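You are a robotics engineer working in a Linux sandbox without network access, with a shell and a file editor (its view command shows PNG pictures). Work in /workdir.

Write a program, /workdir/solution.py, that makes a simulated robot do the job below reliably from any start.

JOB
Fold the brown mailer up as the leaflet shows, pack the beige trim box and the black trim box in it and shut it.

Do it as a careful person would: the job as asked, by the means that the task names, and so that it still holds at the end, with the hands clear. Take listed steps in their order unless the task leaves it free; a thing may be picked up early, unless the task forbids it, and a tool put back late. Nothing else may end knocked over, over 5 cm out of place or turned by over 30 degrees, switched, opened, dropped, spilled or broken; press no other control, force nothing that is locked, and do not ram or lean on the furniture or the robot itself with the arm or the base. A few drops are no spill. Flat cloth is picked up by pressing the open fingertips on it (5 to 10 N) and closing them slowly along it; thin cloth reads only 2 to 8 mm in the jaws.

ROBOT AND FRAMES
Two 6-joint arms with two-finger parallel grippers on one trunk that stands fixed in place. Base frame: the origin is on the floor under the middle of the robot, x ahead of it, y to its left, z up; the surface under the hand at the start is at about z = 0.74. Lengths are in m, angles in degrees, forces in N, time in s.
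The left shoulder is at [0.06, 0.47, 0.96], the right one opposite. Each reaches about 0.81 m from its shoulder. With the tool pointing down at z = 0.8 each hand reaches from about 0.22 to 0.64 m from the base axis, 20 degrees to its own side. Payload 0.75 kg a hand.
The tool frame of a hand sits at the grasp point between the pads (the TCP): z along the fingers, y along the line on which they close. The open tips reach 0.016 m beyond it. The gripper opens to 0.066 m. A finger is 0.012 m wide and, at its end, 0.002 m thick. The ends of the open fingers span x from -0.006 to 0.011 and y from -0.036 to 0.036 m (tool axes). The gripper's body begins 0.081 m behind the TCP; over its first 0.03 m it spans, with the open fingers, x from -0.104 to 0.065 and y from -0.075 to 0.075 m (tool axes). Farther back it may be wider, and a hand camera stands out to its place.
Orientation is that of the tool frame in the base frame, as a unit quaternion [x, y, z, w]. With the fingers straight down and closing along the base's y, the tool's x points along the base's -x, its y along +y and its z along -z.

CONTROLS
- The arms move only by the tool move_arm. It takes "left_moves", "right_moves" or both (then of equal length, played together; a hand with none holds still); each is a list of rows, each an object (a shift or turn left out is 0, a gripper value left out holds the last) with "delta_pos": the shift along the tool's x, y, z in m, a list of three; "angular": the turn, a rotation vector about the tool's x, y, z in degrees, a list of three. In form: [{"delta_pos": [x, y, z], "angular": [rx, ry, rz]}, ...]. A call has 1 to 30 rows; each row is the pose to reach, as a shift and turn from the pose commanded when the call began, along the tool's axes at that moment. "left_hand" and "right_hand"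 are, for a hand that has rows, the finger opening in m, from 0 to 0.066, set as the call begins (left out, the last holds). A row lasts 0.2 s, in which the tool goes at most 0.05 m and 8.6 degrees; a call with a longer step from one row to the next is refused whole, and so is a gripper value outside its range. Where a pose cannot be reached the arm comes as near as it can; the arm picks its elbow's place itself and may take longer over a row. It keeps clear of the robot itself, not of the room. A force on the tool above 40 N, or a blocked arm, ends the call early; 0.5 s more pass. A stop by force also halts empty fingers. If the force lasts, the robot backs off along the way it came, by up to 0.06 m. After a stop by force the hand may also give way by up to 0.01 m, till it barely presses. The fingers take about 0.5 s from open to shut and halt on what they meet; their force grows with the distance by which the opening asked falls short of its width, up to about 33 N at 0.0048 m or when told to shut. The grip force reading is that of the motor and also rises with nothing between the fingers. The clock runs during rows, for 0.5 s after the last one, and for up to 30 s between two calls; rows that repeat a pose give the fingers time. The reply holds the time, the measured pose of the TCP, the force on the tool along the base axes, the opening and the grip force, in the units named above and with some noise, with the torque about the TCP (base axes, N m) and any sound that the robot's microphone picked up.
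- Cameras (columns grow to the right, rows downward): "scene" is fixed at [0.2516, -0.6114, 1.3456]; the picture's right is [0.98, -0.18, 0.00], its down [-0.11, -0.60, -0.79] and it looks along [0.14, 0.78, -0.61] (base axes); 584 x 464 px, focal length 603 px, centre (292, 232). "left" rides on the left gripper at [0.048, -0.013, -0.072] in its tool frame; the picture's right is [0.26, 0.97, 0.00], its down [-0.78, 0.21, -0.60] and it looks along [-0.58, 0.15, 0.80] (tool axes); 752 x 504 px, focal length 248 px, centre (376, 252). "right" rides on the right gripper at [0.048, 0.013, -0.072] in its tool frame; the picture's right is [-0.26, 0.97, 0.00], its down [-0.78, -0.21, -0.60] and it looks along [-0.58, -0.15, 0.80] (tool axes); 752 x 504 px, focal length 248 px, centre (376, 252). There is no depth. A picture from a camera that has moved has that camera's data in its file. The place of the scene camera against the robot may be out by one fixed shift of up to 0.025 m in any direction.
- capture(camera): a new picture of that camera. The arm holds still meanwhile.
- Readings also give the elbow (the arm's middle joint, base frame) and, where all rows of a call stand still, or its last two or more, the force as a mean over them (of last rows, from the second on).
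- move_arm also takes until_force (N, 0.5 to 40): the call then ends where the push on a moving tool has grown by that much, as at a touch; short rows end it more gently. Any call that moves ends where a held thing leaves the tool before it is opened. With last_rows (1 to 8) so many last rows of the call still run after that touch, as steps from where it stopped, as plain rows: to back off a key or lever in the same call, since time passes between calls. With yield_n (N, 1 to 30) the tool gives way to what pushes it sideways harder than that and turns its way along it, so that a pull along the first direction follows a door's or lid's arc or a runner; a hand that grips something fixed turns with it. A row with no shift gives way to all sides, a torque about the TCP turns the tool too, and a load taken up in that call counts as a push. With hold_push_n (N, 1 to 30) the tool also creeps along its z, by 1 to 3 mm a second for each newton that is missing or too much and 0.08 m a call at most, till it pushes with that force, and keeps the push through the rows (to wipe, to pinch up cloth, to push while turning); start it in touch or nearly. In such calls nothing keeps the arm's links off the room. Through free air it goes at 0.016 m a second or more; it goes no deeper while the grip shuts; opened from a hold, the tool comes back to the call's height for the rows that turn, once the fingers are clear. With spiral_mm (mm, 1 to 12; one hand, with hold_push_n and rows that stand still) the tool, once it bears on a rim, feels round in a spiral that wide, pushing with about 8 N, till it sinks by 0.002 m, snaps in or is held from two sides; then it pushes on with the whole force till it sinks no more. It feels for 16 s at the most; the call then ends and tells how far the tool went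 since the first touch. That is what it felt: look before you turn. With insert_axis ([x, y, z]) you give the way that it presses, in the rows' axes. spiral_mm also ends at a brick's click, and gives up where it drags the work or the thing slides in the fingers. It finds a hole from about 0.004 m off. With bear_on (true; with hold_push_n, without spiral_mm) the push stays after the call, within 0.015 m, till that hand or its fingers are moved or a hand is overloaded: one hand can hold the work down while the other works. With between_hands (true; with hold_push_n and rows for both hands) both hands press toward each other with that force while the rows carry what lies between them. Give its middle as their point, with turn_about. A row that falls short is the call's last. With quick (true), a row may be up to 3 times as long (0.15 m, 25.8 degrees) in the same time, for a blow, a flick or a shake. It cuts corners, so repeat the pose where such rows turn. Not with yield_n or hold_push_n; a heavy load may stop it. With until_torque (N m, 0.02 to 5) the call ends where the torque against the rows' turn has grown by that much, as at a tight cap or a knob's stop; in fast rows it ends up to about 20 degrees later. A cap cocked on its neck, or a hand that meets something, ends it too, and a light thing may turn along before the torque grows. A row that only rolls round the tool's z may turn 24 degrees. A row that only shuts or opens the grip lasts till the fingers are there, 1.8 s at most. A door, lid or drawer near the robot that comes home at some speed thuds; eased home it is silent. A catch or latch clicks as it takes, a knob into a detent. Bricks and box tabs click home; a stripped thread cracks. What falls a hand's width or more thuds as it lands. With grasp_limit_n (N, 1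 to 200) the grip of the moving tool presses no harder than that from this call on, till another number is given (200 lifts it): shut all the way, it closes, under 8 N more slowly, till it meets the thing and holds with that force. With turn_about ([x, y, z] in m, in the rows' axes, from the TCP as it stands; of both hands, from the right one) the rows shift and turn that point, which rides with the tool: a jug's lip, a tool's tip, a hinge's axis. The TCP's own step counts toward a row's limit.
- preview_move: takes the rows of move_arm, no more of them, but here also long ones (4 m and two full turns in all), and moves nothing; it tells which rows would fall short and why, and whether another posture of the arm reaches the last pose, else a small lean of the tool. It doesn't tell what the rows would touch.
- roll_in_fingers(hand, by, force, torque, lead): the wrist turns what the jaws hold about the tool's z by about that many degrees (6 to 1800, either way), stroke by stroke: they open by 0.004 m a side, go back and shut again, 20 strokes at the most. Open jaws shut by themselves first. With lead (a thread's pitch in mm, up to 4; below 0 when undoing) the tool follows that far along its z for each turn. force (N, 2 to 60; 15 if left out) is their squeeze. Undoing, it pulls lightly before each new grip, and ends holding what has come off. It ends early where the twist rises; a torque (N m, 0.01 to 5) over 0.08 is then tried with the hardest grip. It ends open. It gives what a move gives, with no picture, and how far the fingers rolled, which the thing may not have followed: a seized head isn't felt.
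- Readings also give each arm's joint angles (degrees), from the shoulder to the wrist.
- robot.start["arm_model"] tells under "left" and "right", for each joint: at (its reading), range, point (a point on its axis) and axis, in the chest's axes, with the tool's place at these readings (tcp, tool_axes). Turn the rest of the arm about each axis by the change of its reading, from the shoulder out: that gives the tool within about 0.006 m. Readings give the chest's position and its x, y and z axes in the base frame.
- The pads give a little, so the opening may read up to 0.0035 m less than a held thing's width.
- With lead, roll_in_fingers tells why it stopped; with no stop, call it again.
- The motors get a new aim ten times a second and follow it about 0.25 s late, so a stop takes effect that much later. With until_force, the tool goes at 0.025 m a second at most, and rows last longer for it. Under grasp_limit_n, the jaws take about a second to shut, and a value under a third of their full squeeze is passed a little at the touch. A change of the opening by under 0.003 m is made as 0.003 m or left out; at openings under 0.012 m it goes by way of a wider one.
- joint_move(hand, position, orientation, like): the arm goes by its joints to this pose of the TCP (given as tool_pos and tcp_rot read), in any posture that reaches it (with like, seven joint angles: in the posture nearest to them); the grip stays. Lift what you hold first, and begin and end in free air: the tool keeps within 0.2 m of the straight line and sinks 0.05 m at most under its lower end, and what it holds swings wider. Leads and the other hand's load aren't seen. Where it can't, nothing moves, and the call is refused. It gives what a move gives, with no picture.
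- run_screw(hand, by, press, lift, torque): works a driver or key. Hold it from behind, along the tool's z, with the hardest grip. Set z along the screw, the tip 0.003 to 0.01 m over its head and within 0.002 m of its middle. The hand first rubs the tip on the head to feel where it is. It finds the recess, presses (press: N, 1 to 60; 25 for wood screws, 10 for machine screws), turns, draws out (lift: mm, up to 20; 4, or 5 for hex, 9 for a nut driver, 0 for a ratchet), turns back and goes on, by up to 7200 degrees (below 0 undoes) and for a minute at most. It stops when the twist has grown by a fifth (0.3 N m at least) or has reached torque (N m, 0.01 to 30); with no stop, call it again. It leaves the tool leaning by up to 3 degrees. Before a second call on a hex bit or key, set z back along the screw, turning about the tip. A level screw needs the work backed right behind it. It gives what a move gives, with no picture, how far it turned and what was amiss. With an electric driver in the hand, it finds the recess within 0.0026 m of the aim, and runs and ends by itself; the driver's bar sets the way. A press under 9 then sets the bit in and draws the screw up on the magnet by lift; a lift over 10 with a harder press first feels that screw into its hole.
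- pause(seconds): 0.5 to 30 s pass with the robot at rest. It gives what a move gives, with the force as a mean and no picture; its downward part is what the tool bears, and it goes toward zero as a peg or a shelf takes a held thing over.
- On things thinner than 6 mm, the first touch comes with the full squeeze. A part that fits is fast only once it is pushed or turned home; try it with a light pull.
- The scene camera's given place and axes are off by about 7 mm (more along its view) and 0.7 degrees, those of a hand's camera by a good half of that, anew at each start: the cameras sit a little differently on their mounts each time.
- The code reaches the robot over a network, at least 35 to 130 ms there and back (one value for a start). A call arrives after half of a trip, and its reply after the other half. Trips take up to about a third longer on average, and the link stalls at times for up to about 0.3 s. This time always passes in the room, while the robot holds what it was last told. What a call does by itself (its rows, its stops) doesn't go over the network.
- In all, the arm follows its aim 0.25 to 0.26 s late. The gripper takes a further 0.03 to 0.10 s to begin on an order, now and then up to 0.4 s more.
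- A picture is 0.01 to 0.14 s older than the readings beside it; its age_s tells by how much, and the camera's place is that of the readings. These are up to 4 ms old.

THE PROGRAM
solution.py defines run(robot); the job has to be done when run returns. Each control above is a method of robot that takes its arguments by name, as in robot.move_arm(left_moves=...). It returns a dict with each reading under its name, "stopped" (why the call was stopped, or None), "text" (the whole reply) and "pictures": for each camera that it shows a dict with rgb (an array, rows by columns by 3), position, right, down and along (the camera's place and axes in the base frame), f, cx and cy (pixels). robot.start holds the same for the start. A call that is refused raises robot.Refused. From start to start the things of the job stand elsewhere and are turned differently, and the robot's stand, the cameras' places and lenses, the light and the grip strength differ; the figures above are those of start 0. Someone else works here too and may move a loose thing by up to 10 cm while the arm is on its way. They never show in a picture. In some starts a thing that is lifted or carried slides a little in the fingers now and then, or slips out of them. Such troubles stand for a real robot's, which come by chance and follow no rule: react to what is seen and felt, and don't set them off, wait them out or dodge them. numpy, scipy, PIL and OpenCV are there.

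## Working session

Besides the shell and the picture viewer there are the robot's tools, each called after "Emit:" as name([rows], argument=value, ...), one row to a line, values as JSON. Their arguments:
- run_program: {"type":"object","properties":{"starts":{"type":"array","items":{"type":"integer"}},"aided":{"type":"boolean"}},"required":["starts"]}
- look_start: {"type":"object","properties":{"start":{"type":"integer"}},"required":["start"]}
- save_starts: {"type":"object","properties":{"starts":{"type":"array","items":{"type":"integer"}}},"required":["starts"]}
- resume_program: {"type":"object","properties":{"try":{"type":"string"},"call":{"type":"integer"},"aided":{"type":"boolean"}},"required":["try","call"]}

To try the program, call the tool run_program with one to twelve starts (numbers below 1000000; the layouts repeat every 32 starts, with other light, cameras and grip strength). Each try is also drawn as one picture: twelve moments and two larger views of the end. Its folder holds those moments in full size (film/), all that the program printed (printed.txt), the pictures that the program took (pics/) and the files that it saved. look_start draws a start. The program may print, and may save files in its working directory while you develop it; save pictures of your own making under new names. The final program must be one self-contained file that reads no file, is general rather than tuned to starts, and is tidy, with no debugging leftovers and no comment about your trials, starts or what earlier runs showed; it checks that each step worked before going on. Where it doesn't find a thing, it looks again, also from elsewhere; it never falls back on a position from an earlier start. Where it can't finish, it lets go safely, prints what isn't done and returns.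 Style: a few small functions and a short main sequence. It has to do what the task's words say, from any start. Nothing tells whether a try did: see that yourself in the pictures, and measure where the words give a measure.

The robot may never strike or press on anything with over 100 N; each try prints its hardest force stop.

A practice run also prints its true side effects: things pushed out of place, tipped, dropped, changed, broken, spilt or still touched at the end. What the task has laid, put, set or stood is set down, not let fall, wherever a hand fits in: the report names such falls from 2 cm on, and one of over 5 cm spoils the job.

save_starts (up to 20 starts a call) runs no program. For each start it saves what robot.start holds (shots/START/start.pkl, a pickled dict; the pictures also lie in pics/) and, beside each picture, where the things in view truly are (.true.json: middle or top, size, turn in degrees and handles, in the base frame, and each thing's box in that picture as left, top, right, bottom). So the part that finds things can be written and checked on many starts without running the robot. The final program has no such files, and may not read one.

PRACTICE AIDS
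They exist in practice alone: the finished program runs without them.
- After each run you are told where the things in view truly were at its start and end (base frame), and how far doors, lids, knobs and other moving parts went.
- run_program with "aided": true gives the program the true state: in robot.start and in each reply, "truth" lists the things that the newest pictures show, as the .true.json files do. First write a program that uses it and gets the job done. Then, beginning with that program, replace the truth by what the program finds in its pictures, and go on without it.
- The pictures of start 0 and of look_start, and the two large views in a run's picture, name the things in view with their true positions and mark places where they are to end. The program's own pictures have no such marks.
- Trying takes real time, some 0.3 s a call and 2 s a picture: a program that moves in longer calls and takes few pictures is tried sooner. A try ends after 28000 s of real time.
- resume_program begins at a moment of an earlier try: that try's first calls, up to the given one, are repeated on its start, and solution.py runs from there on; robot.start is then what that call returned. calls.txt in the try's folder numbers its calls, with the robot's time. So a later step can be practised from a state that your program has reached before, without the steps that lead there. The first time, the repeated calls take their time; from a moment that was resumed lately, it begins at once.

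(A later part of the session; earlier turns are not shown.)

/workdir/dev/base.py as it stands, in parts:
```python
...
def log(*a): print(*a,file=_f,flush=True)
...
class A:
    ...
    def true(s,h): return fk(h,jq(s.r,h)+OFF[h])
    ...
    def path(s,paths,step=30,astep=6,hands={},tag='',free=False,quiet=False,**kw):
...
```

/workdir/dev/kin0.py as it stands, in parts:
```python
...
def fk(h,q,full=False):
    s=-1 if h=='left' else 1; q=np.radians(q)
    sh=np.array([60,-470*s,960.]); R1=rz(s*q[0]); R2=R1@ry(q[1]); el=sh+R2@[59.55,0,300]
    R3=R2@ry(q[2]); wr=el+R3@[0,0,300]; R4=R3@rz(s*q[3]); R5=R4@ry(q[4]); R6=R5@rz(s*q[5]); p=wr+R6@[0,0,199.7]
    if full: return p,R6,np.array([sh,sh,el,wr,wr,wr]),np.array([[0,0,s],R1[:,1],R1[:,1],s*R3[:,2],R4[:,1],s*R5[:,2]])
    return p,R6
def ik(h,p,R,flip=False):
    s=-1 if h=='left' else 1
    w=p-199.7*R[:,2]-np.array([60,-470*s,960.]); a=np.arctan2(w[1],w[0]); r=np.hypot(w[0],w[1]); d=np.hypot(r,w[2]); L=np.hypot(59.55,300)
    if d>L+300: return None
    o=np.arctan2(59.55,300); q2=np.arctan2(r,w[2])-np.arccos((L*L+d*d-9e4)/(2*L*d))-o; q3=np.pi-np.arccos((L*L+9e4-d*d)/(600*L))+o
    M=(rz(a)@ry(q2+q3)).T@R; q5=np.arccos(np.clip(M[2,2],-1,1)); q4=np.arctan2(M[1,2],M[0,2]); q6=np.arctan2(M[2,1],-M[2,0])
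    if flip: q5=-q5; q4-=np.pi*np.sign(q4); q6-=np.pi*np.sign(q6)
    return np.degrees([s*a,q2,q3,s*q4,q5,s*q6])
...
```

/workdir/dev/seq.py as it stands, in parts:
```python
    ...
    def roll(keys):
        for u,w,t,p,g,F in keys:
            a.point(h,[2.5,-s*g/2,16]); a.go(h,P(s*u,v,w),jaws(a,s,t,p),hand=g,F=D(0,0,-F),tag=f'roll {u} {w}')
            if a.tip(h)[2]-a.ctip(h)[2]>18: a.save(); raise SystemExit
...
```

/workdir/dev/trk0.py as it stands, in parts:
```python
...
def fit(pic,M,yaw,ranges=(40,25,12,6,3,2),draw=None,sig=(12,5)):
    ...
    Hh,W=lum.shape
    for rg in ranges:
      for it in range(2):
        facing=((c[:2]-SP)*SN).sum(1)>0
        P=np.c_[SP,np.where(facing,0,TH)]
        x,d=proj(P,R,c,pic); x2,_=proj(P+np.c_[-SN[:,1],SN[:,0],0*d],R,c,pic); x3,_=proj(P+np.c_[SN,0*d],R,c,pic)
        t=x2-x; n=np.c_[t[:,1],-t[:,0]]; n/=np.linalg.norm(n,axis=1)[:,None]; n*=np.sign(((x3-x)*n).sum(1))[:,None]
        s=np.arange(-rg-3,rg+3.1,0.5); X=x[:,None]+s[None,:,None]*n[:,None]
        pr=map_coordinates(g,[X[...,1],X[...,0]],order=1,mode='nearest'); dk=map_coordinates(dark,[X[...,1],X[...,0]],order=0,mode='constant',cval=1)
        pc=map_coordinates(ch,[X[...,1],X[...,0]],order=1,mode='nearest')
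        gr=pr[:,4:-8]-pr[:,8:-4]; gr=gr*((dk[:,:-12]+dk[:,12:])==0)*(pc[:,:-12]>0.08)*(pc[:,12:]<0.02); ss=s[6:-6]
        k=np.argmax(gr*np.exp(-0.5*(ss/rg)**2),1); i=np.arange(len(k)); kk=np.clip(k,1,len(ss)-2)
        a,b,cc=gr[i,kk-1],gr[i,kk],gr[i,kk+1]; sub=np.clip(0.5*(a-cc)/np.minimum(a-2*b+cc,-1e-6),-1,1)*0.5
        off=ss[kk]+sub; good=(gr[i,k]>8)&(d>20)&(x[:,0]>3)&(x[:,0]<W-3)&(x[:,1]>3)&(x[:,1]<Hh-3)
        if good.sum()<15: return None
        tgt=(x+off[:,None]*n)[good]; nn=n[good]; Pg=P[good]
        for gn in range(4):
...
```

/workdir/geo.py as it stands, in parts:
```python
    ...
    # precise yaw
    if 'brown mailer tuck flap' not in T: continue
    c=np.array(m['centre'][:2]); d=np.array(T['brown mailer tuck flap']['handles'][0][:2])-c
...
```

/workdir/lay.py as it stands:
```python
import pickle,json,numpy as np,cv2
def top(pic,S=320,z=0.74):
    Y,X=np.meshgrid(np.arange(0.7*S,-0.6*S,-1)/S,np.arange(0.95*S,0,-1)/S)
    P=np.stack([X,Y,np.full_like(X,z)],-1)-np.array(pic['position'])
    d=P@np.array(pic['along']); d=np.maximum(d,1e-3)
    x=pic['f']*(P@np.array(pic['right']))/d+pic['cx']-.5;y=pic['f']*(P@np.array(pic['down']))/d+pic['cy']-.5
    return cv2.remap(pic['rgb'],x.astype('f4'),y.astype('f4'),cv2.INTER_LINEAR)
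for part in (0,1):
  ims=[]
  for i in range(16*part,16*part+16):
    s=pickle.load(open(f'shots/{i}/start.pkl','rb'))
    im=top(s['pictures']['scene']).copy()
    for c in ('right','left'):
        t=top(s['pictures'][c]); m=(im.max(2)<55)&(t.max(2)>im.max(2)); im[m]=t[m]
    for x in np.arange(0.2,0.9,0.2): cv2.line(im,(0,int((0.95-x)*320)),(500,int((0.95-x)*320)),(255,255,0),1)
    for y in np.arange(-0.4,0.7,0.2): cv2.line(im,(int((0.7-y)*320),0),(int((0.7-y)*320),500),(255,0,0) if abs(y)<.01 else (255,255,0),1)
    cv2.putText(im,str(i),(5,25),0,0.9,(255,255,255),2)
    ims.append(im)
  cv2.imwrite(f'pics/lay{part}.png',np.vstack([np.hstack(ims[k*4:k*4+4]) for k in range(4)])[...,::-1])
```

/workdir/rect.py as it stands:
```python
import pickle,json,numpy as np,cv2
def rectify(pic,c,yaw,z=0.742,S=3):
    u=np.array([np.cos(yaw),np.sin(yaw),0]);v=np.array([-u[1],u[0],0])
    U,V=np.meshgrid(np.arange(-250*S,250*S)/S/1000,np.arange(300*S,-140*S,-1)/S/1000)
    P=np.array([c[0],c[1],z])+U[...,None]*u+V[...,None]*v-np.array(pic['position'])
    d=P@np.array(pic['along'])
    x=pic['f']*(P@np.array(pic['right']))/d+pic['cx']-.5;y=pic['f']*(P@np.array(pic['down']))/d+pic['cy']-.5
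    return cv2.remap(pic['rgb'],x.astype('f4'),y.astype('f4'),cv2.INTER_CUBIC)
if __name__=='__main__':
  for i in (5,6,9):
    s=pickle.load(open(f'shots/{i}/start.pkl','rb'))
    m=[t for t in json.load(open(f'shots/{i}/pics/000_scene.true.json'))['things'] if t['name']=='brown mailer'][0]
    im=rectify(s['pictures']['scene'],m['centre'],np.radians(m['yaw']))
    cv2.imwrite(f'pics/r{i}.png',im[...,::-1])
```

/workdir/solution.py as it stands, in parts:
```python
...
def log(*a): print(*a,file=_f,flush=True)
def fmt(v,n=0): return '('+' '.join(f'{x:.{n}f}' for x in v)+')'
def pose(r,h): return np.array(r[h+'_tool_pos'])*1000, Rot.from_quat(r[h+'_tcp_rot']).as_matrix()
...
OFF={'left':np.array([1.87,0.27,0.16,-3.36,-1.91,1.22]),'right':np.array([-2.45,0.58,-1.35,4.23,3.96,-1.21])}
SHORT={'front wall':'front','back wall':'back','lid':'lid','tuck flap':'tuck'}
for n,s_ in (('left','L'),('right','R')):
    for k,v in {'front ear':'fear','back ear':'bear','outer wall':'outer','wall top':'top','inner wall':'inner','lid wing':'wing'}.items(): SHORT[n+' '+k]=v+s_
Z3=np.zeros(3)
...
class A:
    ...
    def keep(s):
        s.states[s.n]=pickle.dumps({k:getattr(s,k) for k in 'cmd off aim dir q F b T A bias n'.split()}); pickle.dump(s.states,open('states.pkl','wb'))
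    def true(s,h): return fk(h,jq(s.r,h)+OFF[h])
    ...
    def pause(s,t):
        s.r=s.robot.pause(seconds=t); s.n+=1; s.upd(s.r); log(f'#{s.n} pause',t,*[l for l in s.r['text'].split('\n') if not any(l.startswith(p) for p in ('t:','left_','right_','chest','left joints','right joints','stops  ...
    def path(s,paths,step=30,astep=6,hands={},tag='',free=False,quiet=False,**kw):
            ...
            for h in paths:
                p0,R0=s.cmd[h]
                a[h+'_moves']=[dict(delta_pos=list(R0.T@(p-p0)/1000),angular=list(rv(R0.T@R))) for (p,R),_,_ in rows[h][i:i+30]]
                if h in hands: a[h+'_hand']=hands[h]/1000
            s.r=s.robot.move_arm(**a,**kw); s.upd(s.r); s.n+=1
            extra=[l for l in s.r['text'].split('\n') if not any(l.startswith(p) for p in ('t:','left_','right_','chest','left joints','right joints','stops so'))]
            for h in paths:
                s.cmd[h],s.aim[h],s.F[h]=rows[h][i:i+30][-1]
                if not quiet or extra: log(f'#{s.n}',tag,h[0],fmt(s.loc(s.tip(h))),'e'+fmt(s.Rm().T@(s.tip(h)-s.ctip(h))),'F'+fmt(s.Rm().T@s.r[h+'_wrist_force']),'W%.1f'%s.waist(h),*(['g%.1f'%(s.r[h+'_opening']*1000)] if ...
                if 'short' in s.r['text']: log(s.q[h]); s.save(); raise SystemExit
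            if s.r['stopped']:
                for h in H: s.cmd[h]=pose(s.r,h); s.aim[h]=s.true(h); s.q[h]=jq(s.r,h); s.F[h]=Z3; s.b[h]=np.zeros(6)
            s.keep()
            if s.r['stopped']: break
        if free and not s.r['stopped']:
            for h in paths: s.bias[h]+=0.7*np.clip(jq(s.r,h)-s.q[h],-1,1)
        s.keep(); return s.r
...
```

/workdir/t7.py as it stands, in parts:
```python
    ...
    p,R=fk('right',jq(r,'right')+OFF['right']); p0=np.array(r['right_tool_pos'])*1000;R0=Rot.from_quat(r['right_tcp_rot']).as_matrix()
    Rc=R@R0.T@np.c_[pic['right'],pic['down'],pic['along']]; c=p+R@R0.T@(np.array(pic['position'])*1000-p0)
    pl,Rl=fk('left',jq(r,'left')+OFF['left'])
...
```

```bash
mkdir -p /workdir/src; cd /workdir/src; cat > a_geometry.py <<'E'
"""Folds the brown mailer, packs the two trim boxes in it and shuts it.

Lengths are in mm, angles in degrees and forces in N. The mailer's frame has its
origin on the table under the middle of the base, u to the right, v towards the
lid and w up. A frame is a 4 x 4 matrix.
"""
from collections import namedtuple

import cv2
import numpy as np
from scipy.ndimage import map_coordinates
from scipy.optimize import differential_evolution, least_squares
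from scipy.spatial.transform import Rotation

TABLE = 740.0
CARD = 2.6
HANDS = ("left", "right")
SIDE = {"left": -1, "right": 1}
OTHER = {"left": "right", "right": "left"}


class Stuck(Exception):
    """A step did not work and cannot be tried again."""


# ---------------------------------------------------------------- geometry

def cos(angle):
    return np.cos(np.radians(angle))


def sin(angle):
    return np.sin(np.radians(angle))


def turn(x=0, y=0, z=0):
    """The rotation matrix of a rotation vector."""
    return cv2.Rodrigues(np.radians([x, y, z]))[0]


def turn_of(axes):
    """The rotation vector of a rotation matrix."""
    return Rotation.from_matrix(axes).as_rotvec(degrees=True)


def frame(origin=(0, 0, 0), axes=np.eye(3)):
    result = np.eye(4)
    result[:3, :3], result[:3, 3] = axes, origin
    return result


def nudge(twist):
    """The frame of a small shift and turn."""
    return frame(twist[:3], turn(*twist[3:]))


def on_table(x, y, yaw):
    return frame((x, y, TABLE), turn(z=yaw))


def place(where, points):
    return np.asarray(points, float) @ where[:3, :3].T + where[:3, 3]


def unit(vectors):
    return vectors / (np.linalg.norm(vectors, axis=-1, keepdims=True) + 1e-9)


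# ---------------------------------------------------------------- the arms' kinematics

UPPER_ARM, FOREARM, HAND = np.array([59.55, 0, 300]), 300.0, 199.7


def shoulder(hand):
    return np.array([60.0, -470 * SIDE[hand], 960])


def chain(hand, joints):
    """The tool's frame, and a point on and the direction of each joint's axis."""
    s = SIDE[hand]
    swing = turn(z=s * joints[0])
    upper = swing @ turn(y=joints[1])
    fore = upper @ turn(y=joints[2])
    twist = fore @ turn(z=s * joints[3])
    bend = twist @ turn(y=joints[4])
    elbow = shoulder(hand) + upper @ UPPER_ARM
    wrist = elbow + fore[:, 2] * FOREARM
    tool = frame(wrist + bend[:, 2] * HAND, bend @ turn(z=s * joints[5]))
    points = [shoulder(hand)] * 2 + [elbow] + [wrist] * 3
    axes = [(0, 0, s), swing[:, 1], swing[:, 1], s * fore[:, 2], twist[:, 1], s * bend[:, 2]]
    return tool, np.array(points), np.array(axes)


def joints_for(hand, tool, flipped=False):
    """The joint angles that give this tool frame, or None if it is out of reach."""
    s, upper = SIDE[hand], np.linalg.norm(UPPER_ARM)
    x, y, z = wrist = place(tool, (0, 0, -HAND)) - shoulder(hand)
    span = np.linalg.norm(wrist)
    if span >= upper + FOREARM:
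        return None
    crank = np.arctan2(UPPER_ARM[0], UPPER_ARM[2])
    at_shoulder = np.arccos((upper ** 2 + span ** 2 - FOREARM ** 2) / (2 * upper * span))
    at_elbow = np.arccos((upper ** 2 + FOREARM ** 2 - span ** 2) / (2 * upper * FOREARM))
    q1, q2, q3 = np.degrees([np.arctan2(y, x), np.arctan2(np.hypot(x, y), z) - at_shoulder - crank,
                             np.pi - at_elbow + crank])
    m, f = (turn(z=q1) @ turn(y=q2 + q3)).T @ tool[:3, :3], -1 if flipped else 1
    q4, q5, q6 = np.degrees([np.arctan2(f * m[1, 2], f * m[0, 2]), f * np.arccos(np.clip(m[2, 2], -1, 1)),
                             np.arctan2(f * m[2, 1], -f * m[2, 0])])
    return np.array([s * q1, q2, q3, s * q4, q5, s * q6])


# ---------------------------------------------------------------- the mailer

Panel = namedtuple("Panel", "parent outward crease outline")


def die_cut():
    """The panels of the flat blank; each hangs on its parent by a crease at that distance along outward."""
    def across(half):
        return half + [(-u, v) for u, v in half[::-1]]

    def along(half):
        return half + [(u, -v) for u, v in half[::-1]]

    tuck = [(72.5, 221.7), (72.5, 257), (70.8, 265.3), (66, 272.4), (58.5, 277.3), (50, 279)]
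    front = [(85, -54.1), (85, -116.5), (9.5, -116.5), (8.2, -111.7), (4.7, -108.3)]
    wing = [(77, 215), (130, 196), (130, 165), (122.5, 152.5), (112, 140.5), (101, 130), (89, 122.5), (77, 119)]
    ear = [(85, 115), (108, 114), (133.5, 99.5), (133.5, 61), (130, 57), (85, 57)]
    inner = [(158, 51.5), (217.5, 48), (217.5, 39), (221, 37), (221, 20), (217.5, 18)]
    panels = {"base": Panel(None, None, 0, across([(88.2, 54.1), (88.2, -54.1)])),
              "front": Panel("base", (0, -1), 54.1, across(front)),
              "back": Panel("base", (0, 1), 54.1, across([(85, 117.1), (85, 54.1)])),
              "lid": Panel("back", (0, 1), 117.1, across([(77, 221.7), (77, 117.1)])),
              "tuck": Panel("lid", (0, 1), 221.7, across(tuck))}
    for side, s in SIDE.items():
        for name, parent, crease, outline in (
                ("wing", "lid", 77, wing), ("back ear", "back", 85, ear),
                ("front ear", "front", 85, [(u, -v) for u, v in ear]),
                ("outer", "base", 88.2, along([(88.2, 55), (151.3, 55)])),
                ("top", f"{side} outer", 151.3, along([(151.3, 51.5), (158, 51.5)])),
                ("inner", f"{side} top", 158, along(inner))):
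            panels[f"{side} {name}"] = Panel(parent, (s, 0), crease, [(s * u, v) for u, v in outline])
    return panels


PANELS = die_cut()


def folded(angles):
    """Each panel's frame in the mailer's frame, with the creases at these angles."""
    frames = {"base": np.eye(4)}
    for name, panel in list(PANELS.items())[1:]:
        (u, v), angle = panel.outward, angles.get(name, 0)
        hinge, axes = np.array([u * panel.crease, v * panel.crease, CARD / 2]), turn(v * angle, -u * angle)
        frames[name] = frames[panel.parent] @ frame(hinge - axes @ hinge, axes)
    return frames


def rim_of(outline, spacing=4):
    """Points along an outline, and the way along it at each, so that the inside lies to the left."""
    corners = np.array(outline, np.float32)
    if cv2.contourArea(corners, oriented=True) < 0:
        corners = corners[::-1]
    points, ways = [], []
    for a, b in zip(corners, np.roll(corners, -1, axis=0)):
        count = int(np.linalg.norm(b - a) / spacing)
        points += [(*(a + (b - a) * (i + 0.5) / count), CARD / 2) for i in range(count)]
        ways += [(*unit(b - a), 0)] * count
    return np.array(points), np.array(ways)


RIMS = {name: rim_of(panel.outline) for name, panel in PANELS.items()}
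FACES = {name: np.array([[(u, v, w) for u, v in panel.outline] for w in (0, CARD)]) for name, panel in PANELS.items()}
E
cd ..; python3 - <<'E'
exec(open('/workdir/src/a_geometry.py').read())
import sys; sys.path.insert(0,'/workdir/dev'); import kin0,time
for h in HANDS:
    q=np.array([30,10,80,20,50,-40.]); T=chain(h,q)[0]; p,R=kin0.fk(h,q); print(abs(T[:3,3]-p).max(),abs(T[:3,:3]-R).max(),joints_for(h,T),joints_for(h,T,True),kin0.ik(h,p,R,True))
t=time.time()
for i in range(1000): folded({'back':30})
print(time.time()-t, sum(len(r[0]) for r in RIMS.values()))
E
```

```text
0.0 0.0 [ 30.  10.  80.  20.  50. -40.] [  30.   10.   80. -160.  -50.  140.] [  30.   10.   80. -160.  -50.  140.]
0.0 0.0 [ 30.  10.  80.  20.  50. -40.] [  30.   10.   80. -160.  -50.  140.] [  30.   10.   80. -160.  -50.  140.]
0.14851737022399902 1327
```

```bash
cd /workdir/src; cat > b_sight.py <<'E'


# ---------------------------------------------------------------- seeing

CREASES = list(PANELS)[1:]
STATE = ["x", "y", "yaw"] + CREASES


def carriers(name):
    """The creases that move a panel."""
    return [] if name == "base" else [name] + carriers(PANELS[name].parent)


MOVED_BY = np.vstack([[[c in carriers(name) for c in CREASES]] * len(RIMS[name][0]) for name in PANELS])


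def camera_of(picture):
    axes = np.column_stack([picture["right"], picture["down"], picture["along"]])
    return frame(np.array(picture["position"]) * 1000, Rotation.from_matrix(axes).as_matrix())


class View:
    """A picture sorted into card, clear ground and pixels that tell nothing."""

    def __init__(self, picture, camera):
        self.camera, self.focal = camera, picture["f"]
        self.middle = np.array([picture["cx"], picture["cy"]]) - 0.5
        red, green, blue = cv2.split(cv2.GaussianBlur(picture["rgb"].astype(np.float32), (0, 0), 0.7) + 4)
        self.warmth, self.light, tint = red - green, green, np.log(red / green)
        self.card = (tint > 0.07) & (blue < 0.85 * green) & (green > 25)
        self.table = (tint < -0.04) & (blue < 0.97 * green) & (green > 30)
        self.clear = self.table | (~self.card & (green > 125))
        self.vote = cv2.resize(self.card.astype(np.float32) - self.clear, None, fx=0.5, fy=0.5,
                               interpolation=cv2.INTER_AREA)

    def project(self, points, camera):
        local = (points - camera[:3, 3]) @ camera[:3, :3]
        return local[..., :2] * self.focal / np.maximum(local[..., 2:], 15) + self.middle

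    def cover(self, faces, camera, scale=1.0):
        """The mask of the pixels that these flat faces cover."""
        mask = np.zeros((int(self.card.shape[0] * scale), int(self.card.shape[1] * scale)), np.uint8)
        corners = (((self.project(np.vstack(faces), camera) + 0.5) * scale - 0.5) * 8).astype(np.int32)
        for polygon in np.split(corners, np.cumsum([len(face) for face in faces[:-1]])):
            cv2.fillPoly(mask, [polygon], 1, shift=3)
        return mask

    def overlap(self, faces, camera, vote):
        mask = self.cover(faces, camera, 0.5)
        return cv2.mean(vote, mask)[0] * cv2.countNonZero(mask)


def sample(image, pixels, order=1):
    return map_coordinates(image, [pixels[..., 1], pixels[..., 0]], order=order, mode="constant")


def panel_frames(state):
    base = on_table(*state[:3])
    return {name: base @ where for name, where in folded(dict(zip(CREASES, state[3:]))).items()}


class Match:
    """Fits the mailer's place and creases, and each camera's small error, to some views.

    The unknowns are the entries of STATE followed by a twist for each camera.
    """

    def __init__(self, views, guess, spread, slack):
        self.views = views
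        self.guess = np.concatenate([[guess[name] for name in STATE], np.zeros(6 * len(views))])
        self.spread = np.concatenate([[spread.get(name, 0.01) for name in STATE], np.tile(slack, len(views))])
        self.best = self.guess.copy()
        self.share, self.count, self.weight = 0.0, 0, None

    def camera(self, i, values):
        return self.views[i].camera @ nudge(values[len(STATE) + 6 * i:][:6])

    def state(self):
        return dict(zip(STATE, self.best))

    def cost(self, values):
        faces = [place(where, FACES[name].mean(0)) for name, where in panel_frames(values).items()]
        overlap = sum(view.overlap(faces, self.camera(i, values), view.vote) for i, view in enumerate(self.views))
        return 8 * np.sum(((values - self.guess) / self.spread) ** 2) - overlap

    def scan(self):
        """Tries each unsure unknown over its range, in ever finer steps."""
        for scale in (0.4, 0.2, 0.1):
            for i in np.flatnonzero(self.spread > 1.6):
                tries = self.best + np.outer(np.arange(-6, 7) * scale, np.eye(len(self.best))[i] * self.spread[i])
                self.best = min(tries, key=self.cost)
        return self

    def search(self):
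        """Searches all the unsure unknowns together."""
        free = np.flatnonzero(self.spread > 1.6)

        def full(some):
            values = self.guess.copy()
            values[free] += some * self.spread[free]
            return values

        found = differential_evolution(lambda some: self.cost(full(some)), [(-2.5, 2.5)] * len(free),
                                       maxiter=35, popsize=12, tol=0.002, polish=False, seed=0)
        self.best = full(found.x)
        return self

    def outline(self, i, frames):
        """The points of the outline in view i: place, pixel, outward normal and the creases that move them."""
        view, camera = self.views[i], self.camera(i, self.best)
        points = np.vstack([place(frames[name], RIMS[name][0]) for name in PANELS])
        ways = np.vstack([RIMS[name][1] @ frames[name][:3, :3].T for name in PANELS])
        ups = np.vstack([np.tile(frames[name][:3, 2], (len(RIMS[name][0]), 1)) for name in PANELS])
        pixels = view.project(points, camera)
        along = unit(view.project(points + ways, camera) - pixels)
        normals = np.column_stack([along[:, 1], -along[:, 0]])

        def outwards(directions):
            return np.sign(np.sum((view.project(points + directions, camera) - pixels) * normals, axis=1))[:, None]

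        normals = normals * outwards(np.cross(ways, ups))
        points = points + ups * outwards(ups) * CARD / 2
        pixels = view.project(points, camera)
        mask = view.cover([face for name in PANELS for face in place(frames[name], FACES[name])], camera)
        free = np.all([sample(1 - mask, pixels + d * normals, 0) for d in (2, 4)], axis=0)
        free &= (points - camera[:3, 3]) @ camera[:3, 2] > 40
        return points[free], pixels[free], normals[free], MOVED_BY[free]

    def edges(self, view, pixels, normals, reach):
        """How far along each normal the card ends, whether it was found and whether it could be told."""
        steps = np.arange(-reach - 3, reach + 3.1, 0.5)
        lines = pixels[:, None] + steps[:, None] * normals[:, None]
        warmth = sample(view.warmth, lines)
        card, clear = sample(view.card, lines, 0), sample(view.clear, lines, 0)
        fall = warmth[:, 4:-8] - warmth[:, 8:-4]
        score = fall * card[:, :-12] * clear[:, 12:] * np.exp(-0.5 * (steps[6:-6] / reach) ** 2)
        rows, k = np.arange(len(pixels)), np.clip(score.argmax(axis=1), 1, score.shape[1] - 2)
        before, peak, after = fall[rows, k - 1], fall[rows, k], fall[rows, k + 1]
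        fine = np.clip(0.5 * (before - after) / np.minimum(before - 2 * peak + after, -1e-6), -1, 1)
        known = card | clear
        return steps[6:-6][k] + fine / 2, score.max(axis=1) > 4, known[:, 0] & known[:, -1]

    def slopes(self, i, frames, points, normals, moved):
        """By how many pixels each outline point moves outwards for a unit of each unknown."""
        camera = self.camera(i, self.best)
        local = (points - camera[:3, 3]) @ camera[:3, :3]
        pull = np.column_stack([normals, -np.sum(normals * local[:, :2], axis=1) / local[:, 2]])
        pull = (pull * self.views[i].focal / local[:, 2:]) @ camera[:3, :3].T

        def moment(origin):
            return np.radians(np.cross(points - origin, pull))

        result = np.zeros((len(points), len(self.best)))
        result[:, :2], result[:, 2] = pull[:, :2], moment(frames["base"][:3, 3])[:, 2]
        for j, name in enumerate(CREASES):
            (u, v), crease = PANELS[name].outward, PANELS[name].crease
            axis = frames[name][:3, :3] @ (v, -u, 0)
            result[:, 3 + j] = moved[:, j] * (moment(place(frames[name], (u * crease, v * crease, CARD / 2))) @ axis)
        first = len(STATE) + 6 * i
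        result[:, first:first + 6] = -np.hstack([pull @ camera[:3, :3], moment(camera[:3, 3]) @ camera[:3, :3]])
        return result

    def refine(self, reaches=(20, 12, 12, 7, 7, 4, 4, 3, 3)):
        """Draws the outline onto the card's edges; share is then the part of it that lies on one."""
        for reach in reaches:
            frames, weight = panel_frames(self.best), np.diag(self.spread ** -2.0)
            drift, hits, told = weight @ (self.guess - self.best), 0, 0
            for i, view in enumerate(self.views):
                points, pixels, normals, moved = self.outline(i, frames)
                if not len(points):
                    continue
                gaps, found, known = self.edges(view, pixels, normals, reach)
                slopes, scale = self.slopes(i, frames, points, normals, moved), max(0.6, reach / 4)
                trust = found / (4 * (scale ** 2 + gaps ** 2))
                weight, drift = weight + slopes.T @ (slopes * trust[:, None]), drift + slopes.T @ (trust * gaps)
                hits, told = hits + np.sum(found & (abs(gaps) < 2)), told + np.sum(found | known)
            self.best = self.best + np.linalg.solve(weight, drift)
            self.share, self.count, self.weight = hits / max(told, 1), hits, weight
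        return self
E
cd ..; cat > t15.py <<'E'
exec(open('/workdir/src/a_geometry.py').read()+open('/workdir/src/b_sight.py').read())
import pickle,json,time
np.set_printoptions(suppress=True,precision=2,linewidth=200)
for s in range(32):
    st=pickle.load(open(f'/workdir/shots/{s}/start.pkl','rb'))
    for c in ('scene','left','right'):
        for t in json.load(open(f'/workdir/shots/{s}/pics/000_{c}.true.json'))['things']:
            if t['name']=='brown mailer': m=t
    o=[]
    for c in ('left','scene'):
        pic=st['pictures'][c]; v=View(pic,camera_of(pic)); t=time.time()
        g=dict.fromkeys(STATE,0.); g.update(x=340,y=100,yaw=-90)
        M=Match([v],g,dict(x=60,y=100,yaw=25),[1.5]*6).search()
        g=M.state(); M=Match([v],g,{},[25]*3+[5]*3).refine((40,30,20,20,12,12,7,7,4,4,3,3))
        o.append(f"{np.array([g['x']-m['centre'][0]*1000,g['y']-m['centre'][1]*1000,g['yaw']-m['yaw']]).round()} share {M.share:.2f} n {M.count} {time.time()-t:.1f}s")
    print(s,' | '.join(o))
E
python3 t15.py
```

```text
0 [-11. -17.   3.] share 0.97 n 191 0.4s | [-12.  11.   0.] share 0.98 n 293 0.4s
1 [  6. -21.   2.] share 0.99 n 181 0.4s | [  4. -20.  -1.] share 1.00 n 243 0.4s
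2 [-5. 26. -2.] share 0.99 n 159 0.5s | [-3. -3.  1.] share 1.00 n 255 0.5s
3 [13.  7. -0.] share 1.00 n 242 0.4s | [-38.  -4.   0.] share 1.00 n 288 0.4s
4 [-5. 11. -0.] share 1.00 n 264 0.4s | [-14.   2.  -0.] share 0.99 n 313 0.4s
5 [-0.  4. -4.] share 0.89 n 247 0.4s | [15.  7.  0.] share 0.95 n 346 0.4s
6 [-14. -18.   0.] share 1.00 n 255 0.4s | [-26.   4.  -0.] share 1.00 n 375 0.4s
7 [-10.  11.  -1.] share 0.98 n 251 0.4s | [ 9. 13.  0.] share 1.00 n 305 0.4s
8 [ 13. -25.   2.] share 0.99 n 265 0.5s | [ 7. 26. -0.] share 1.00 n 331 0.4s
9 [-25. -26.   2.] share 0.99 n 338 0.5s | [ 13. -27.   0.] share 1.00 n 380 0.4s
10 [ 1. 18. -7.] share 0.99 n 243 0.5s | [-15.  -4.   0.] share 1.00 n 293 0.4s
11 [ -0. -12.  -2.] share 0.99 n 190 0.5s | [-15.  23.   0.] share 1.00 n 318 0.4s
12 [ -4. -34.   3.] share 0.99 n 289 0.4s | [38.  2. -1.] share 1.00 n 307 0.4s
13 [ 10. -10.   1.] share 0.98 n 184 0.4s | [ -8. -17.  -1.] share 0.98 n 269 0.4s
14 [ -2. -16.   2.] share 0.98 n 348 0.4s | [ 9. -2.  0.] share 0.99 n 385 0.4s
15 [ 0.  3. -1.] share 1.00 n 255 0.5s | [  8. -27.  -0.] share 0.99 n 246 0.4s
16 [-14.  13.  -1.] share 0.95 n 225 0.4s | [ 4. 15.  0.] share 1.00 n 254 0.4s
17 [15. -5.  2.] share 1.00 n 260 0.4s | [ 7. -2. -0.] share 1.00 n 256 0.5s
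18 [-9.  5. -0.] share 0.97 n 268 0.4s | [-3.  2.  0.] share 0.99 n 371 0.4s
19 [-4.  5. -3.] share 0.99 n 219 0.5s | [ 39. -10.   0.] share 1.00 n 196 0.4s
20 [  9. -23.  -1.] share 1.00 n 242 0.4s | [15. 22. -1.] share 1.00 n 304 0.4s
21 [11. 16. -0.] share 0.97 n 310 0.5s | [22. -0.  1.] share 1.00 n 323 0.5s
22 [-18.  -2.  -0.] share 0.99 n 353 0.5s | [26. 17. -1.] share 1.00 n 314 0.5s
23 [-13. -26.   1.] share 0.99 n 236 0.4s | [-6. -1.  0.] share 0.99 n 358 0.4s
24 [-17. -15.  -3.] share 0.93 n 171 0.4s | [  6. -23.   0.] share 0.98 n 315 0.4s
25 [-15.  -9.  -1.] share 0.95 n 166 0.4s | [16. -0. -0.] share 1.00 n 294 0.4s
26 [-3. 16.  3.] share 0.95 n 184 0.4s | [  8. -10.  -1.] share 1.00 n 284 0.4s
27 [-2. 10. -2.] share 1.00 n 254 0.4s | [ 10. -12.  -1.] share 1.00 n 239 0.4s
28 [-11.  12.  -6.] share 0.99 n 347 0.5s | [34. 42.  0.] share 1.00 n 268 0.5s
29 [ 1. 22. -2.] share 0.99 n 206 0.4s | [-20.  -5.  -0.] share 1.00 n 284 0.4s
30 [23. 25. -3.] share 0.99 n 342 0.4s | [ -0. -16.   0.] share 0.99 n 187 0.4s
31 [-4. -9.  1.] share 0.99 n 282 0.4s | [15. 29.  1.] share 1.00 n 336 0.4s
```

```bash
cd /workdir/src; cat > c_arms.py <<'E'


# ---------------------------------------------------------------- moving

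STIFFNESS = np.array([80, 230, 235, 50, 70, 28.0])  # of the joints, in N m / rad
FRICTION = np.array([0.08, 0.52, 0.38, 0.15, 0.2, 0.3])  # by how much each joint trails its aim
DOWN = np.array([[0, -1, 0], [-1, 0, 0], [0, 0, -1.0]])
NO_PUSH = (0, 0, 0)

# A fingertip's place, the tool's axes, the push to exert, and how far along the tool's y that fingertip lies.
Goal = namedtuple("Goal", "point axes push y", defaults=(NO_PUSH, 0))


def tilted(lean=0, pitch=0, roll=0, swing=0):
    """Tool axes in the mailer's frame: the wrist leans towards +u and pitches towards -v; unrolled, the jaws shut along u."""
    return turn(z=swing) @ turn(x=pitch) @ turn(y=lean) @ DOWN @ turn(z=roll)


def fingertip(y=0):
    return np.array([2.5, y, 16])


def tool_at(goal):
    return frame(goal.point - goal.axes @ fingertip(goal.y), goal.axes)


def apart(a, b):
    """The distance and the angle between two frames."""
    return np.linalg.norm(a[:3, 3] - b[:3, 3]), np.linalg.norm(turn_of(a[:3, :3].T @ b[:3, :3]))


class Arm:
    """One arm: what is known of its errors, and where it was last sent."""

    def __init__(self, hand, start):
        self.hand, self.reading = hand, start
        self.zero = np.zeros(6)  # true joint angles less those read
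        self.mount = np.linalg.inv(self.read_tool()) @ camera_of(start["pictures"][hand])
        self.sag, self.heading = np.zeros(6), np.zeros(6)
        self.restart()

    def restart(self):
        """Takes the measured pose for the commanded one, as the robot does after a stop."""
        self.sent, self.joints = self.read_tool(), self.read_joints()
        self.give, self.push = np.zeros(6), np.zeros(3)

    def read_tool(self):
        axes = Rotation.from_quat(self.reading[f"{self.hand}_tcp_rot"]).as_matrix()
        return frame(np.array(self.reading[f"{self.hand}_tool_pos"]) * 1000, axes)

    def read_joints(self):
        return np.delete(self.reading[f"{self.hand}_joint angles"], 2)

    def opening(self):
        return self.reading[f"{self.hand}_opening"] * 1000

    def tool(self):
        return chain(self.hand, self.read_joints() + self.zero)[0]

    def aim(self):
        return chain(self.hand, self.joints + self.zero)[0]

    def solve(self, tool, near=None):
        options = [joints_for(self.hand, tool, flipped) for flipped in (False, True)]
        if options[0] is None:
            raise Stuck(f"the {self.hand} hand cannot reach")
        return options[0] - self.zero if near is None else min(
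            (joints - self.zero for joints in options), key=lambda joints: abs(joints - near).sum())

    def between(self, goal, share):
        """The goal that lies this share of the way from the present aim to another."""
        aim = self.aim()
        axes = aim[:3, :3] @ turn(*turn_of(aim[:3, :3].T @ goal.axes) * share)
        point = place(aim, fingertip(goal.y))
        return Goal(point + (goal.point - point) * share, axes, self.push + (goal.push - self.push) * share, goal.y)

    def rows_needed(self, goal, step):
        aim = self.aim()
        distance = np.linalg.norm(goal.point - place(aim, fingertip(goal.y)))
        return max(distance / step, apart(aim, tool_at(goal))[1] / 6, np.linalg.norm(goal.push - self.push) / 3.5)

    def command(self, goal):
        """Advances the aim to a goal, and gives the pose to send for it, allowing for softness and friction."""
        joints = self.solve(tool_at(goal), self.joints)
        _, points, axes = chain(self.hand, joints + self.zero)
        give = np.degrees(np.cross(axes, goal.point - points) @ goal.push / 1000 / STIFFNESS)
        self.heading = np.clip(self.heading + (joints + give - self.joints - self.give) / 0.15, -1, 1)
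        self.joints, self.give, self.push = joints, give, goal.push
        return chain(self.hand, joints + give + FRICTION * self.heading + self.sag)[0]


class Robot:
    """Both arms. Goals are given in the frame `where`, which is the mailer's once that is found."""

    def __init__(self, robot):
        self.robot, self.where = robot, on_table(0, 0, -90)
        self.arms = {hand: Arm(hand, robot.start) for hand in HANDS}
        self.clicks = 0

    def call(self, control, **arguments):
        reply = getattr(self.robot, control)(**arguments)
        self.clicks += reply["text"].count("click")
        for arm in self.arms.values():
            arm.reading = reply
            if reply["stopped"]:
                arm.restart()
        return reply

    def pause(self, seconds=1):
        self.call("pause", seconds=seconds)

    def picture(self, hand):
        arm = self.arms[hand]
        return View(self.robot.capture(camera=hand)["pictures"][hand], arm.tool() @ arm.mount)

    def tip(self, hand, y=0):
        """Where a fingertip truly is."""
        return place(np.linalg.inv(self.where) @ self.arms[hand].tool(), fingertip(y))

    def aim(self, hand, y=0):
        """The goal that a hand was last sent to, without its push."""
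        aim = np.linalg.inv(self.where) @ self.arms[hand].aim()
        return Goal(place(aim, fingertip(y)), aim[:3, :3], NO_PUSH, y)

    def in_base(self, goal):
        axes = self.where[:3, :3]
        return Goal(place(self.where, goal.point), axes @ goal.axes, axes @ goal.push, goal.y)

    def play(self, paths, step=30, opening=None, grip=None):
        """Leads one or both hands in straight lines through their goals; False if the robot stopped short."""
        poses = {hand: [] for hand in paths}
        for goals in zip(*paths.values()):
            legs = [(self.arms[hand], self.in_base(goal)) for hand, goal in zip(paths, goals)]
            count = int(max(arm.rows_needed(goal, step) for arm, goal in legs) + 0.999) or 1
            for arm, goal in legs:
                poses[arm.hand] += [arm.command(g) for g in [arm.between(goal, (i + 1) / count) for i in range(count)]]
        for first in range(0, len(poses[hand]) if (hand := next(iter(poses))) else 0, 30):
            arguments = {} if grip is None else {"grasp_limit_n": grip}
            for hand in paths:
                arm, part = self.arms[hand], poses[hand][first:first + 30]
                steps = np.linalg.inv(arm.sent) @ part
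                arguments[f"{hand}_moves"] = [{"delta_pos": list(s[:3, 3] / 1000), "angular": list(turn_of(s[:3, :3]))}
                                              for s in steps]
                if opening is not None:
                    arguments[f"{hand}_hand"] = min(opening, 66) / 1000
                arm.sent = part[-1]
            if self.call("move_arm", **arguments)["stopped"]:
                return False
        return True

    def move(self, hand, *goals, **options):
        return self.play({hand: goals}, **options)

    def travel(self, hand, *goals, **options):
        """Goes through free air, turning each joint evenly from goal to goal."""
        arm, way, back = self.arms[hand], [], np.linalg.inv(self.where)
        joints = arm.joints
        for goal in goals:
            target = arm.solve(tool_at(self.in_base(goal)))
            for share in np.linspace(0, 1, int(abs(target - joints).max() / 3.5) + 2)[1:]:
                tool = back @ chain(hand, joints + (target - joints) * share + arm.zero)[0]
                way.append(Goal(place(tool, fingertip()), tool[:3, :3]))
            joints = target
        return self.move(hand, *way, step=35, **options)
E
sed -i 's/for first in range(0, len(poses\[hand\]) if (hand := next(iter(poses))) else 0, 30):/for first in range(0, max(map(len, poses.values())), 30):/' c_arms.py
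cat > dbg.py <<'E'


# ---- development harness
import pickle, sys, time
np.set_printoptions(suppress=True,precision=2,linewidth=200)
_f=open('out.txt','w')
def log(*a): print(*a,file=_f,flush=True)
def fmt(v,n=0): return '('+' '.join(f'{x:.{n}f}' for x in v)+')'
NAMES={'front wall':'front','back wall':'back','lid':'lid','tuck flap':'tuck'}
for _s in HANDS:
    for _k,_v in {'front ear':'front ear','back ear':'back ear','outer wall':'outer','wall top':'top','inner wall':'inner','lid wing':'wing'}.items(): NAMES[f'{_s} {_k}']=f'{_s} {_v}'
def short(n): return n if ' ' not in n else ''.join(w[0] for w in n.split()[1:-1])+n.split()[-1]+n[0].upper()
class Spy:
    def __init__(s,robot):
        s._r=robot; s.start=robot.start; s.Refused=robot.Refused; s.n=0; s.job=None; s.true={}; s.shown={}; s.boxes=[]; s.tilt=0; s.pics=[]; s.servo=[]; s.states={}; s.seen=set(); s.quiet=False
        s.upd(robot.start)
    def upd(s,r):
        if 'truth' in r: s.seen=set()
        for t in r.get('truth',[]):
            if t['name']=='brown mailer': s.true.update(x=t['centre'][0]*1000,y=t['centre'][1]*1000,yaw=t['yaw']); s.tilt=t['tilt']; s.seen|={'x','y','yaw'}
            if t['name']=='trim box': s.boxes=[b for b in r['truth'] if b['name']=='trim box']
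            if 'now' in t and t['name'][13:] in NAMES: s.true[NAMES[t['name'][13:]]]=t['now']; s.seen.add(NAMES[t['name'][13:]])
    def changes(s):
        now=dict(s.true,tilt=s.tilt); o={k:v for k,v in now.items() if abs(v-s.shown.get(k,0))>1.4}; s.shown.update(o)
        return ' '.join(f'{short(k)}={v:.0f}' for k,v in o.items())
    def who(s):
        f=sys._getframe(2); o=[]
        while f:
            if f.f_code.co_name not in ('call','play','move','picture','pause','<module>','<lambda>','run','main') and 'solution' in f.f_code.co_filename: o.append(f'{f.f_code.co_name}')
            f=f.f_back
        return '<'.join(o[:2])
    def extra(s,r): return [l for l in r['text'].split('\n') if l and not any(l.startswith(p) for p in ('t:','left_','right_','chest','left joints','right joints','stops so'))]
    def move_arm(s,**k):
        r=s._r.move_arm(**k); s.n+=1; s.upd(r); b=s.job
        for h in HANDS:
            if h+'_moves' not in k: continue
            a=b.arms[h]; a.reading=r; y=getattr(a,'y',0); tip=b.tip(h,y); e=tip-b.aim(h,y).point; g=a.opening()
            s.servo.append(dict(n=s.n,h=h,who=s.who(),des=a.joints.copy(),cmd=joints_for(h,a.sent),dir=a.heading.copy(),q=a.read_joints(),qp=joints_for(h,a.read_tool()),push=a.push.copy(),rows=len(k[h+'_moves'])))
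            log(f'#{s.n}',s.who(),h[0],fmt(tip),'e'+fmt(e),'F'+fmt(b.where[:3,:3].T@r[h+'_wrist_force']),*(['g%.1f'%g] if 1<g<65.5 else []),*(['q'+fmt(a.joints[3:])] if abs(a.joints[4])<12 or abs(a.joints[5])>160 else []),*s.extra(r),s.changes())
        return r
    def pause(s,**k):
        r=s._r.pause(**k); s.n+=1; s.upd(r); o=s.extra(r)+[s.changes()]
        if any(o): log(f'#{s.n} pause',*o)
        return r
    def capture(s,camera):
        r=s._r.capture(camera=camera); s.n+=1; s.upd(r); p=r['pictures'][camera]; a=s.job.arms.get(camera)
        s.pics.append(dict(n=s.n,who=s.who(),h=camera,jpg=cv2.imencode('.png',p['rgb'])[1],pic={k:v for k,v in p.items() if k!='rgb'},true=dict(s.true),seen=set(s.seen),tilt=s.tilt,boxes=s.boxes,
            **(dict(q=a.read_joints(),camera=a.tool()@a.mount,mount=a.mount,opening=a.opening()) if a else {})))
        return r
    def keep(s,tag=''):
        j=s.job; rd=[a.reading for a in j.arms.values()]; rb=j.robot; j.robot=None
        for a in j.arms.values(): a.reading=None
        d=dict(j.__dict__,arms={h:a.__dict__ for h,a in j.arms.items()}); s.states[s.n]=pickle.dumps((d,s.true,s.n)); j.robot=rb
        for a,r in zip(j.arms.values(),rd): a.reading=r
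        log(f'== {s.n} {tag}')
    def load(s,j):
        s.job=j
        if 'SAVED' in globals():
            d,t,s.n=pickle.loads(SAVED); s.true={**t,**s.true}; arms=d.pop('arms'); d.pop('robot'); j.__dict__.update(d)
            for h in HANDS: j.arms[h].__dict__.update(arms[h]); j.arms[h].reading=s.start
    def save(s):
        pickle.dump(s.states,open('states.pkl','wb')); pickle.dump(s.pics,open('pics.pkl','wb')); pickle.dump(s.servo,open('servo.pkl','wb'))
E
python3 - <<'E'
s=open('/workdir/src/dbg.py').read()
s+='''_command=Arm.command
def _cmd(self,goal): self.y=goal.y; return _command(self,goal)
Arm.command=_cmd
'''
open('/workdir/src/dbg.py','w').write(s)
E
cat > x_cal.py <<'E'
def reachable(bot,hand,goal,margin=25):
    return np.linalg.norm(place(tool_at(bot.in_base(goal)),(0,0,-HAND))-shoulder(hand))<605-margin
def run(robot):
    spy=Spy(robot); bot=Robot(spy); spy.load(bot)
    try:
        pic=robot.start['pictures']['left']; g=dict.fromkeys(STATE,0.); g.update(x=340,y=100,yaw=-90)
        g=Match([View(pic,camera_of(pic))],g,dict(x=60,y=100,yaw=25),[1.5]*6).search().state()
        bot.where=on_table(max(g['x'],330),g['y'],-90); log(g['x'],g['y'],g['yaw'])
        for hand in ('right','left'):
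            s=SIDE[hand]; a=bot.aim(hand); back=np.linalg.inv(bot.where)
            p=place(bot.where,a.point)
            if hand=='right' and p[1]<-400: bot.move(hand,Goal(place(back,(215,p[1],1000)),a.axes),Goal(place(back,(215,-200,1000)),a.axes))
        for hand in ('left','right'):
            s=SIDE[hand]; o=OTHER[hand]
            bot.travel(o,Goal((-s*260,-70,200),tilted(-s*10)))
            for lean,pitch,roll,d,v in ((0,0,0,190,40),(0,25,0,170,20),(25,-12,30,170,60),(55,0,0,190,0),(55,0,-90,190,60),(20,0,-90,170,40),(10,15,-135,170,20),(35,10,45,170,-20),
                                    (40,0,-45,140,30),(0,0,-45,130,30),(60,0,-10,200,70),(15,22,-90,140,20)):
                axes=tilted(s*lean,pitch,s*roll); goal=Goal(np.array([0,v,0])-d*axes[:,2],axes)
                while not reachable(bot,hand,goal): goal=goal._replace(point=goal.point+[s*8,-4,0])
                bot.travel(hand,goal,opening=66); bot.pause(.5); bot.picture(hand)
    finally: spy.save()
E
cat > ../mk.sh <<'E'
#!/bin/bash
cd /workdir/src; cat a_geometry.py b_sight.py c_arms.py $(ls d_*.py e_*.py 2>/dev/null) dbg.py "$@" > ../solution.py; python3 -m py_compile ../solution.py
E
cd ..; mkdir -p old; mv t*.py ev.py geo.py plan.py lay.py rect.py old/; ./mk.sh x_cal.py
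```

```text
(no output)
```

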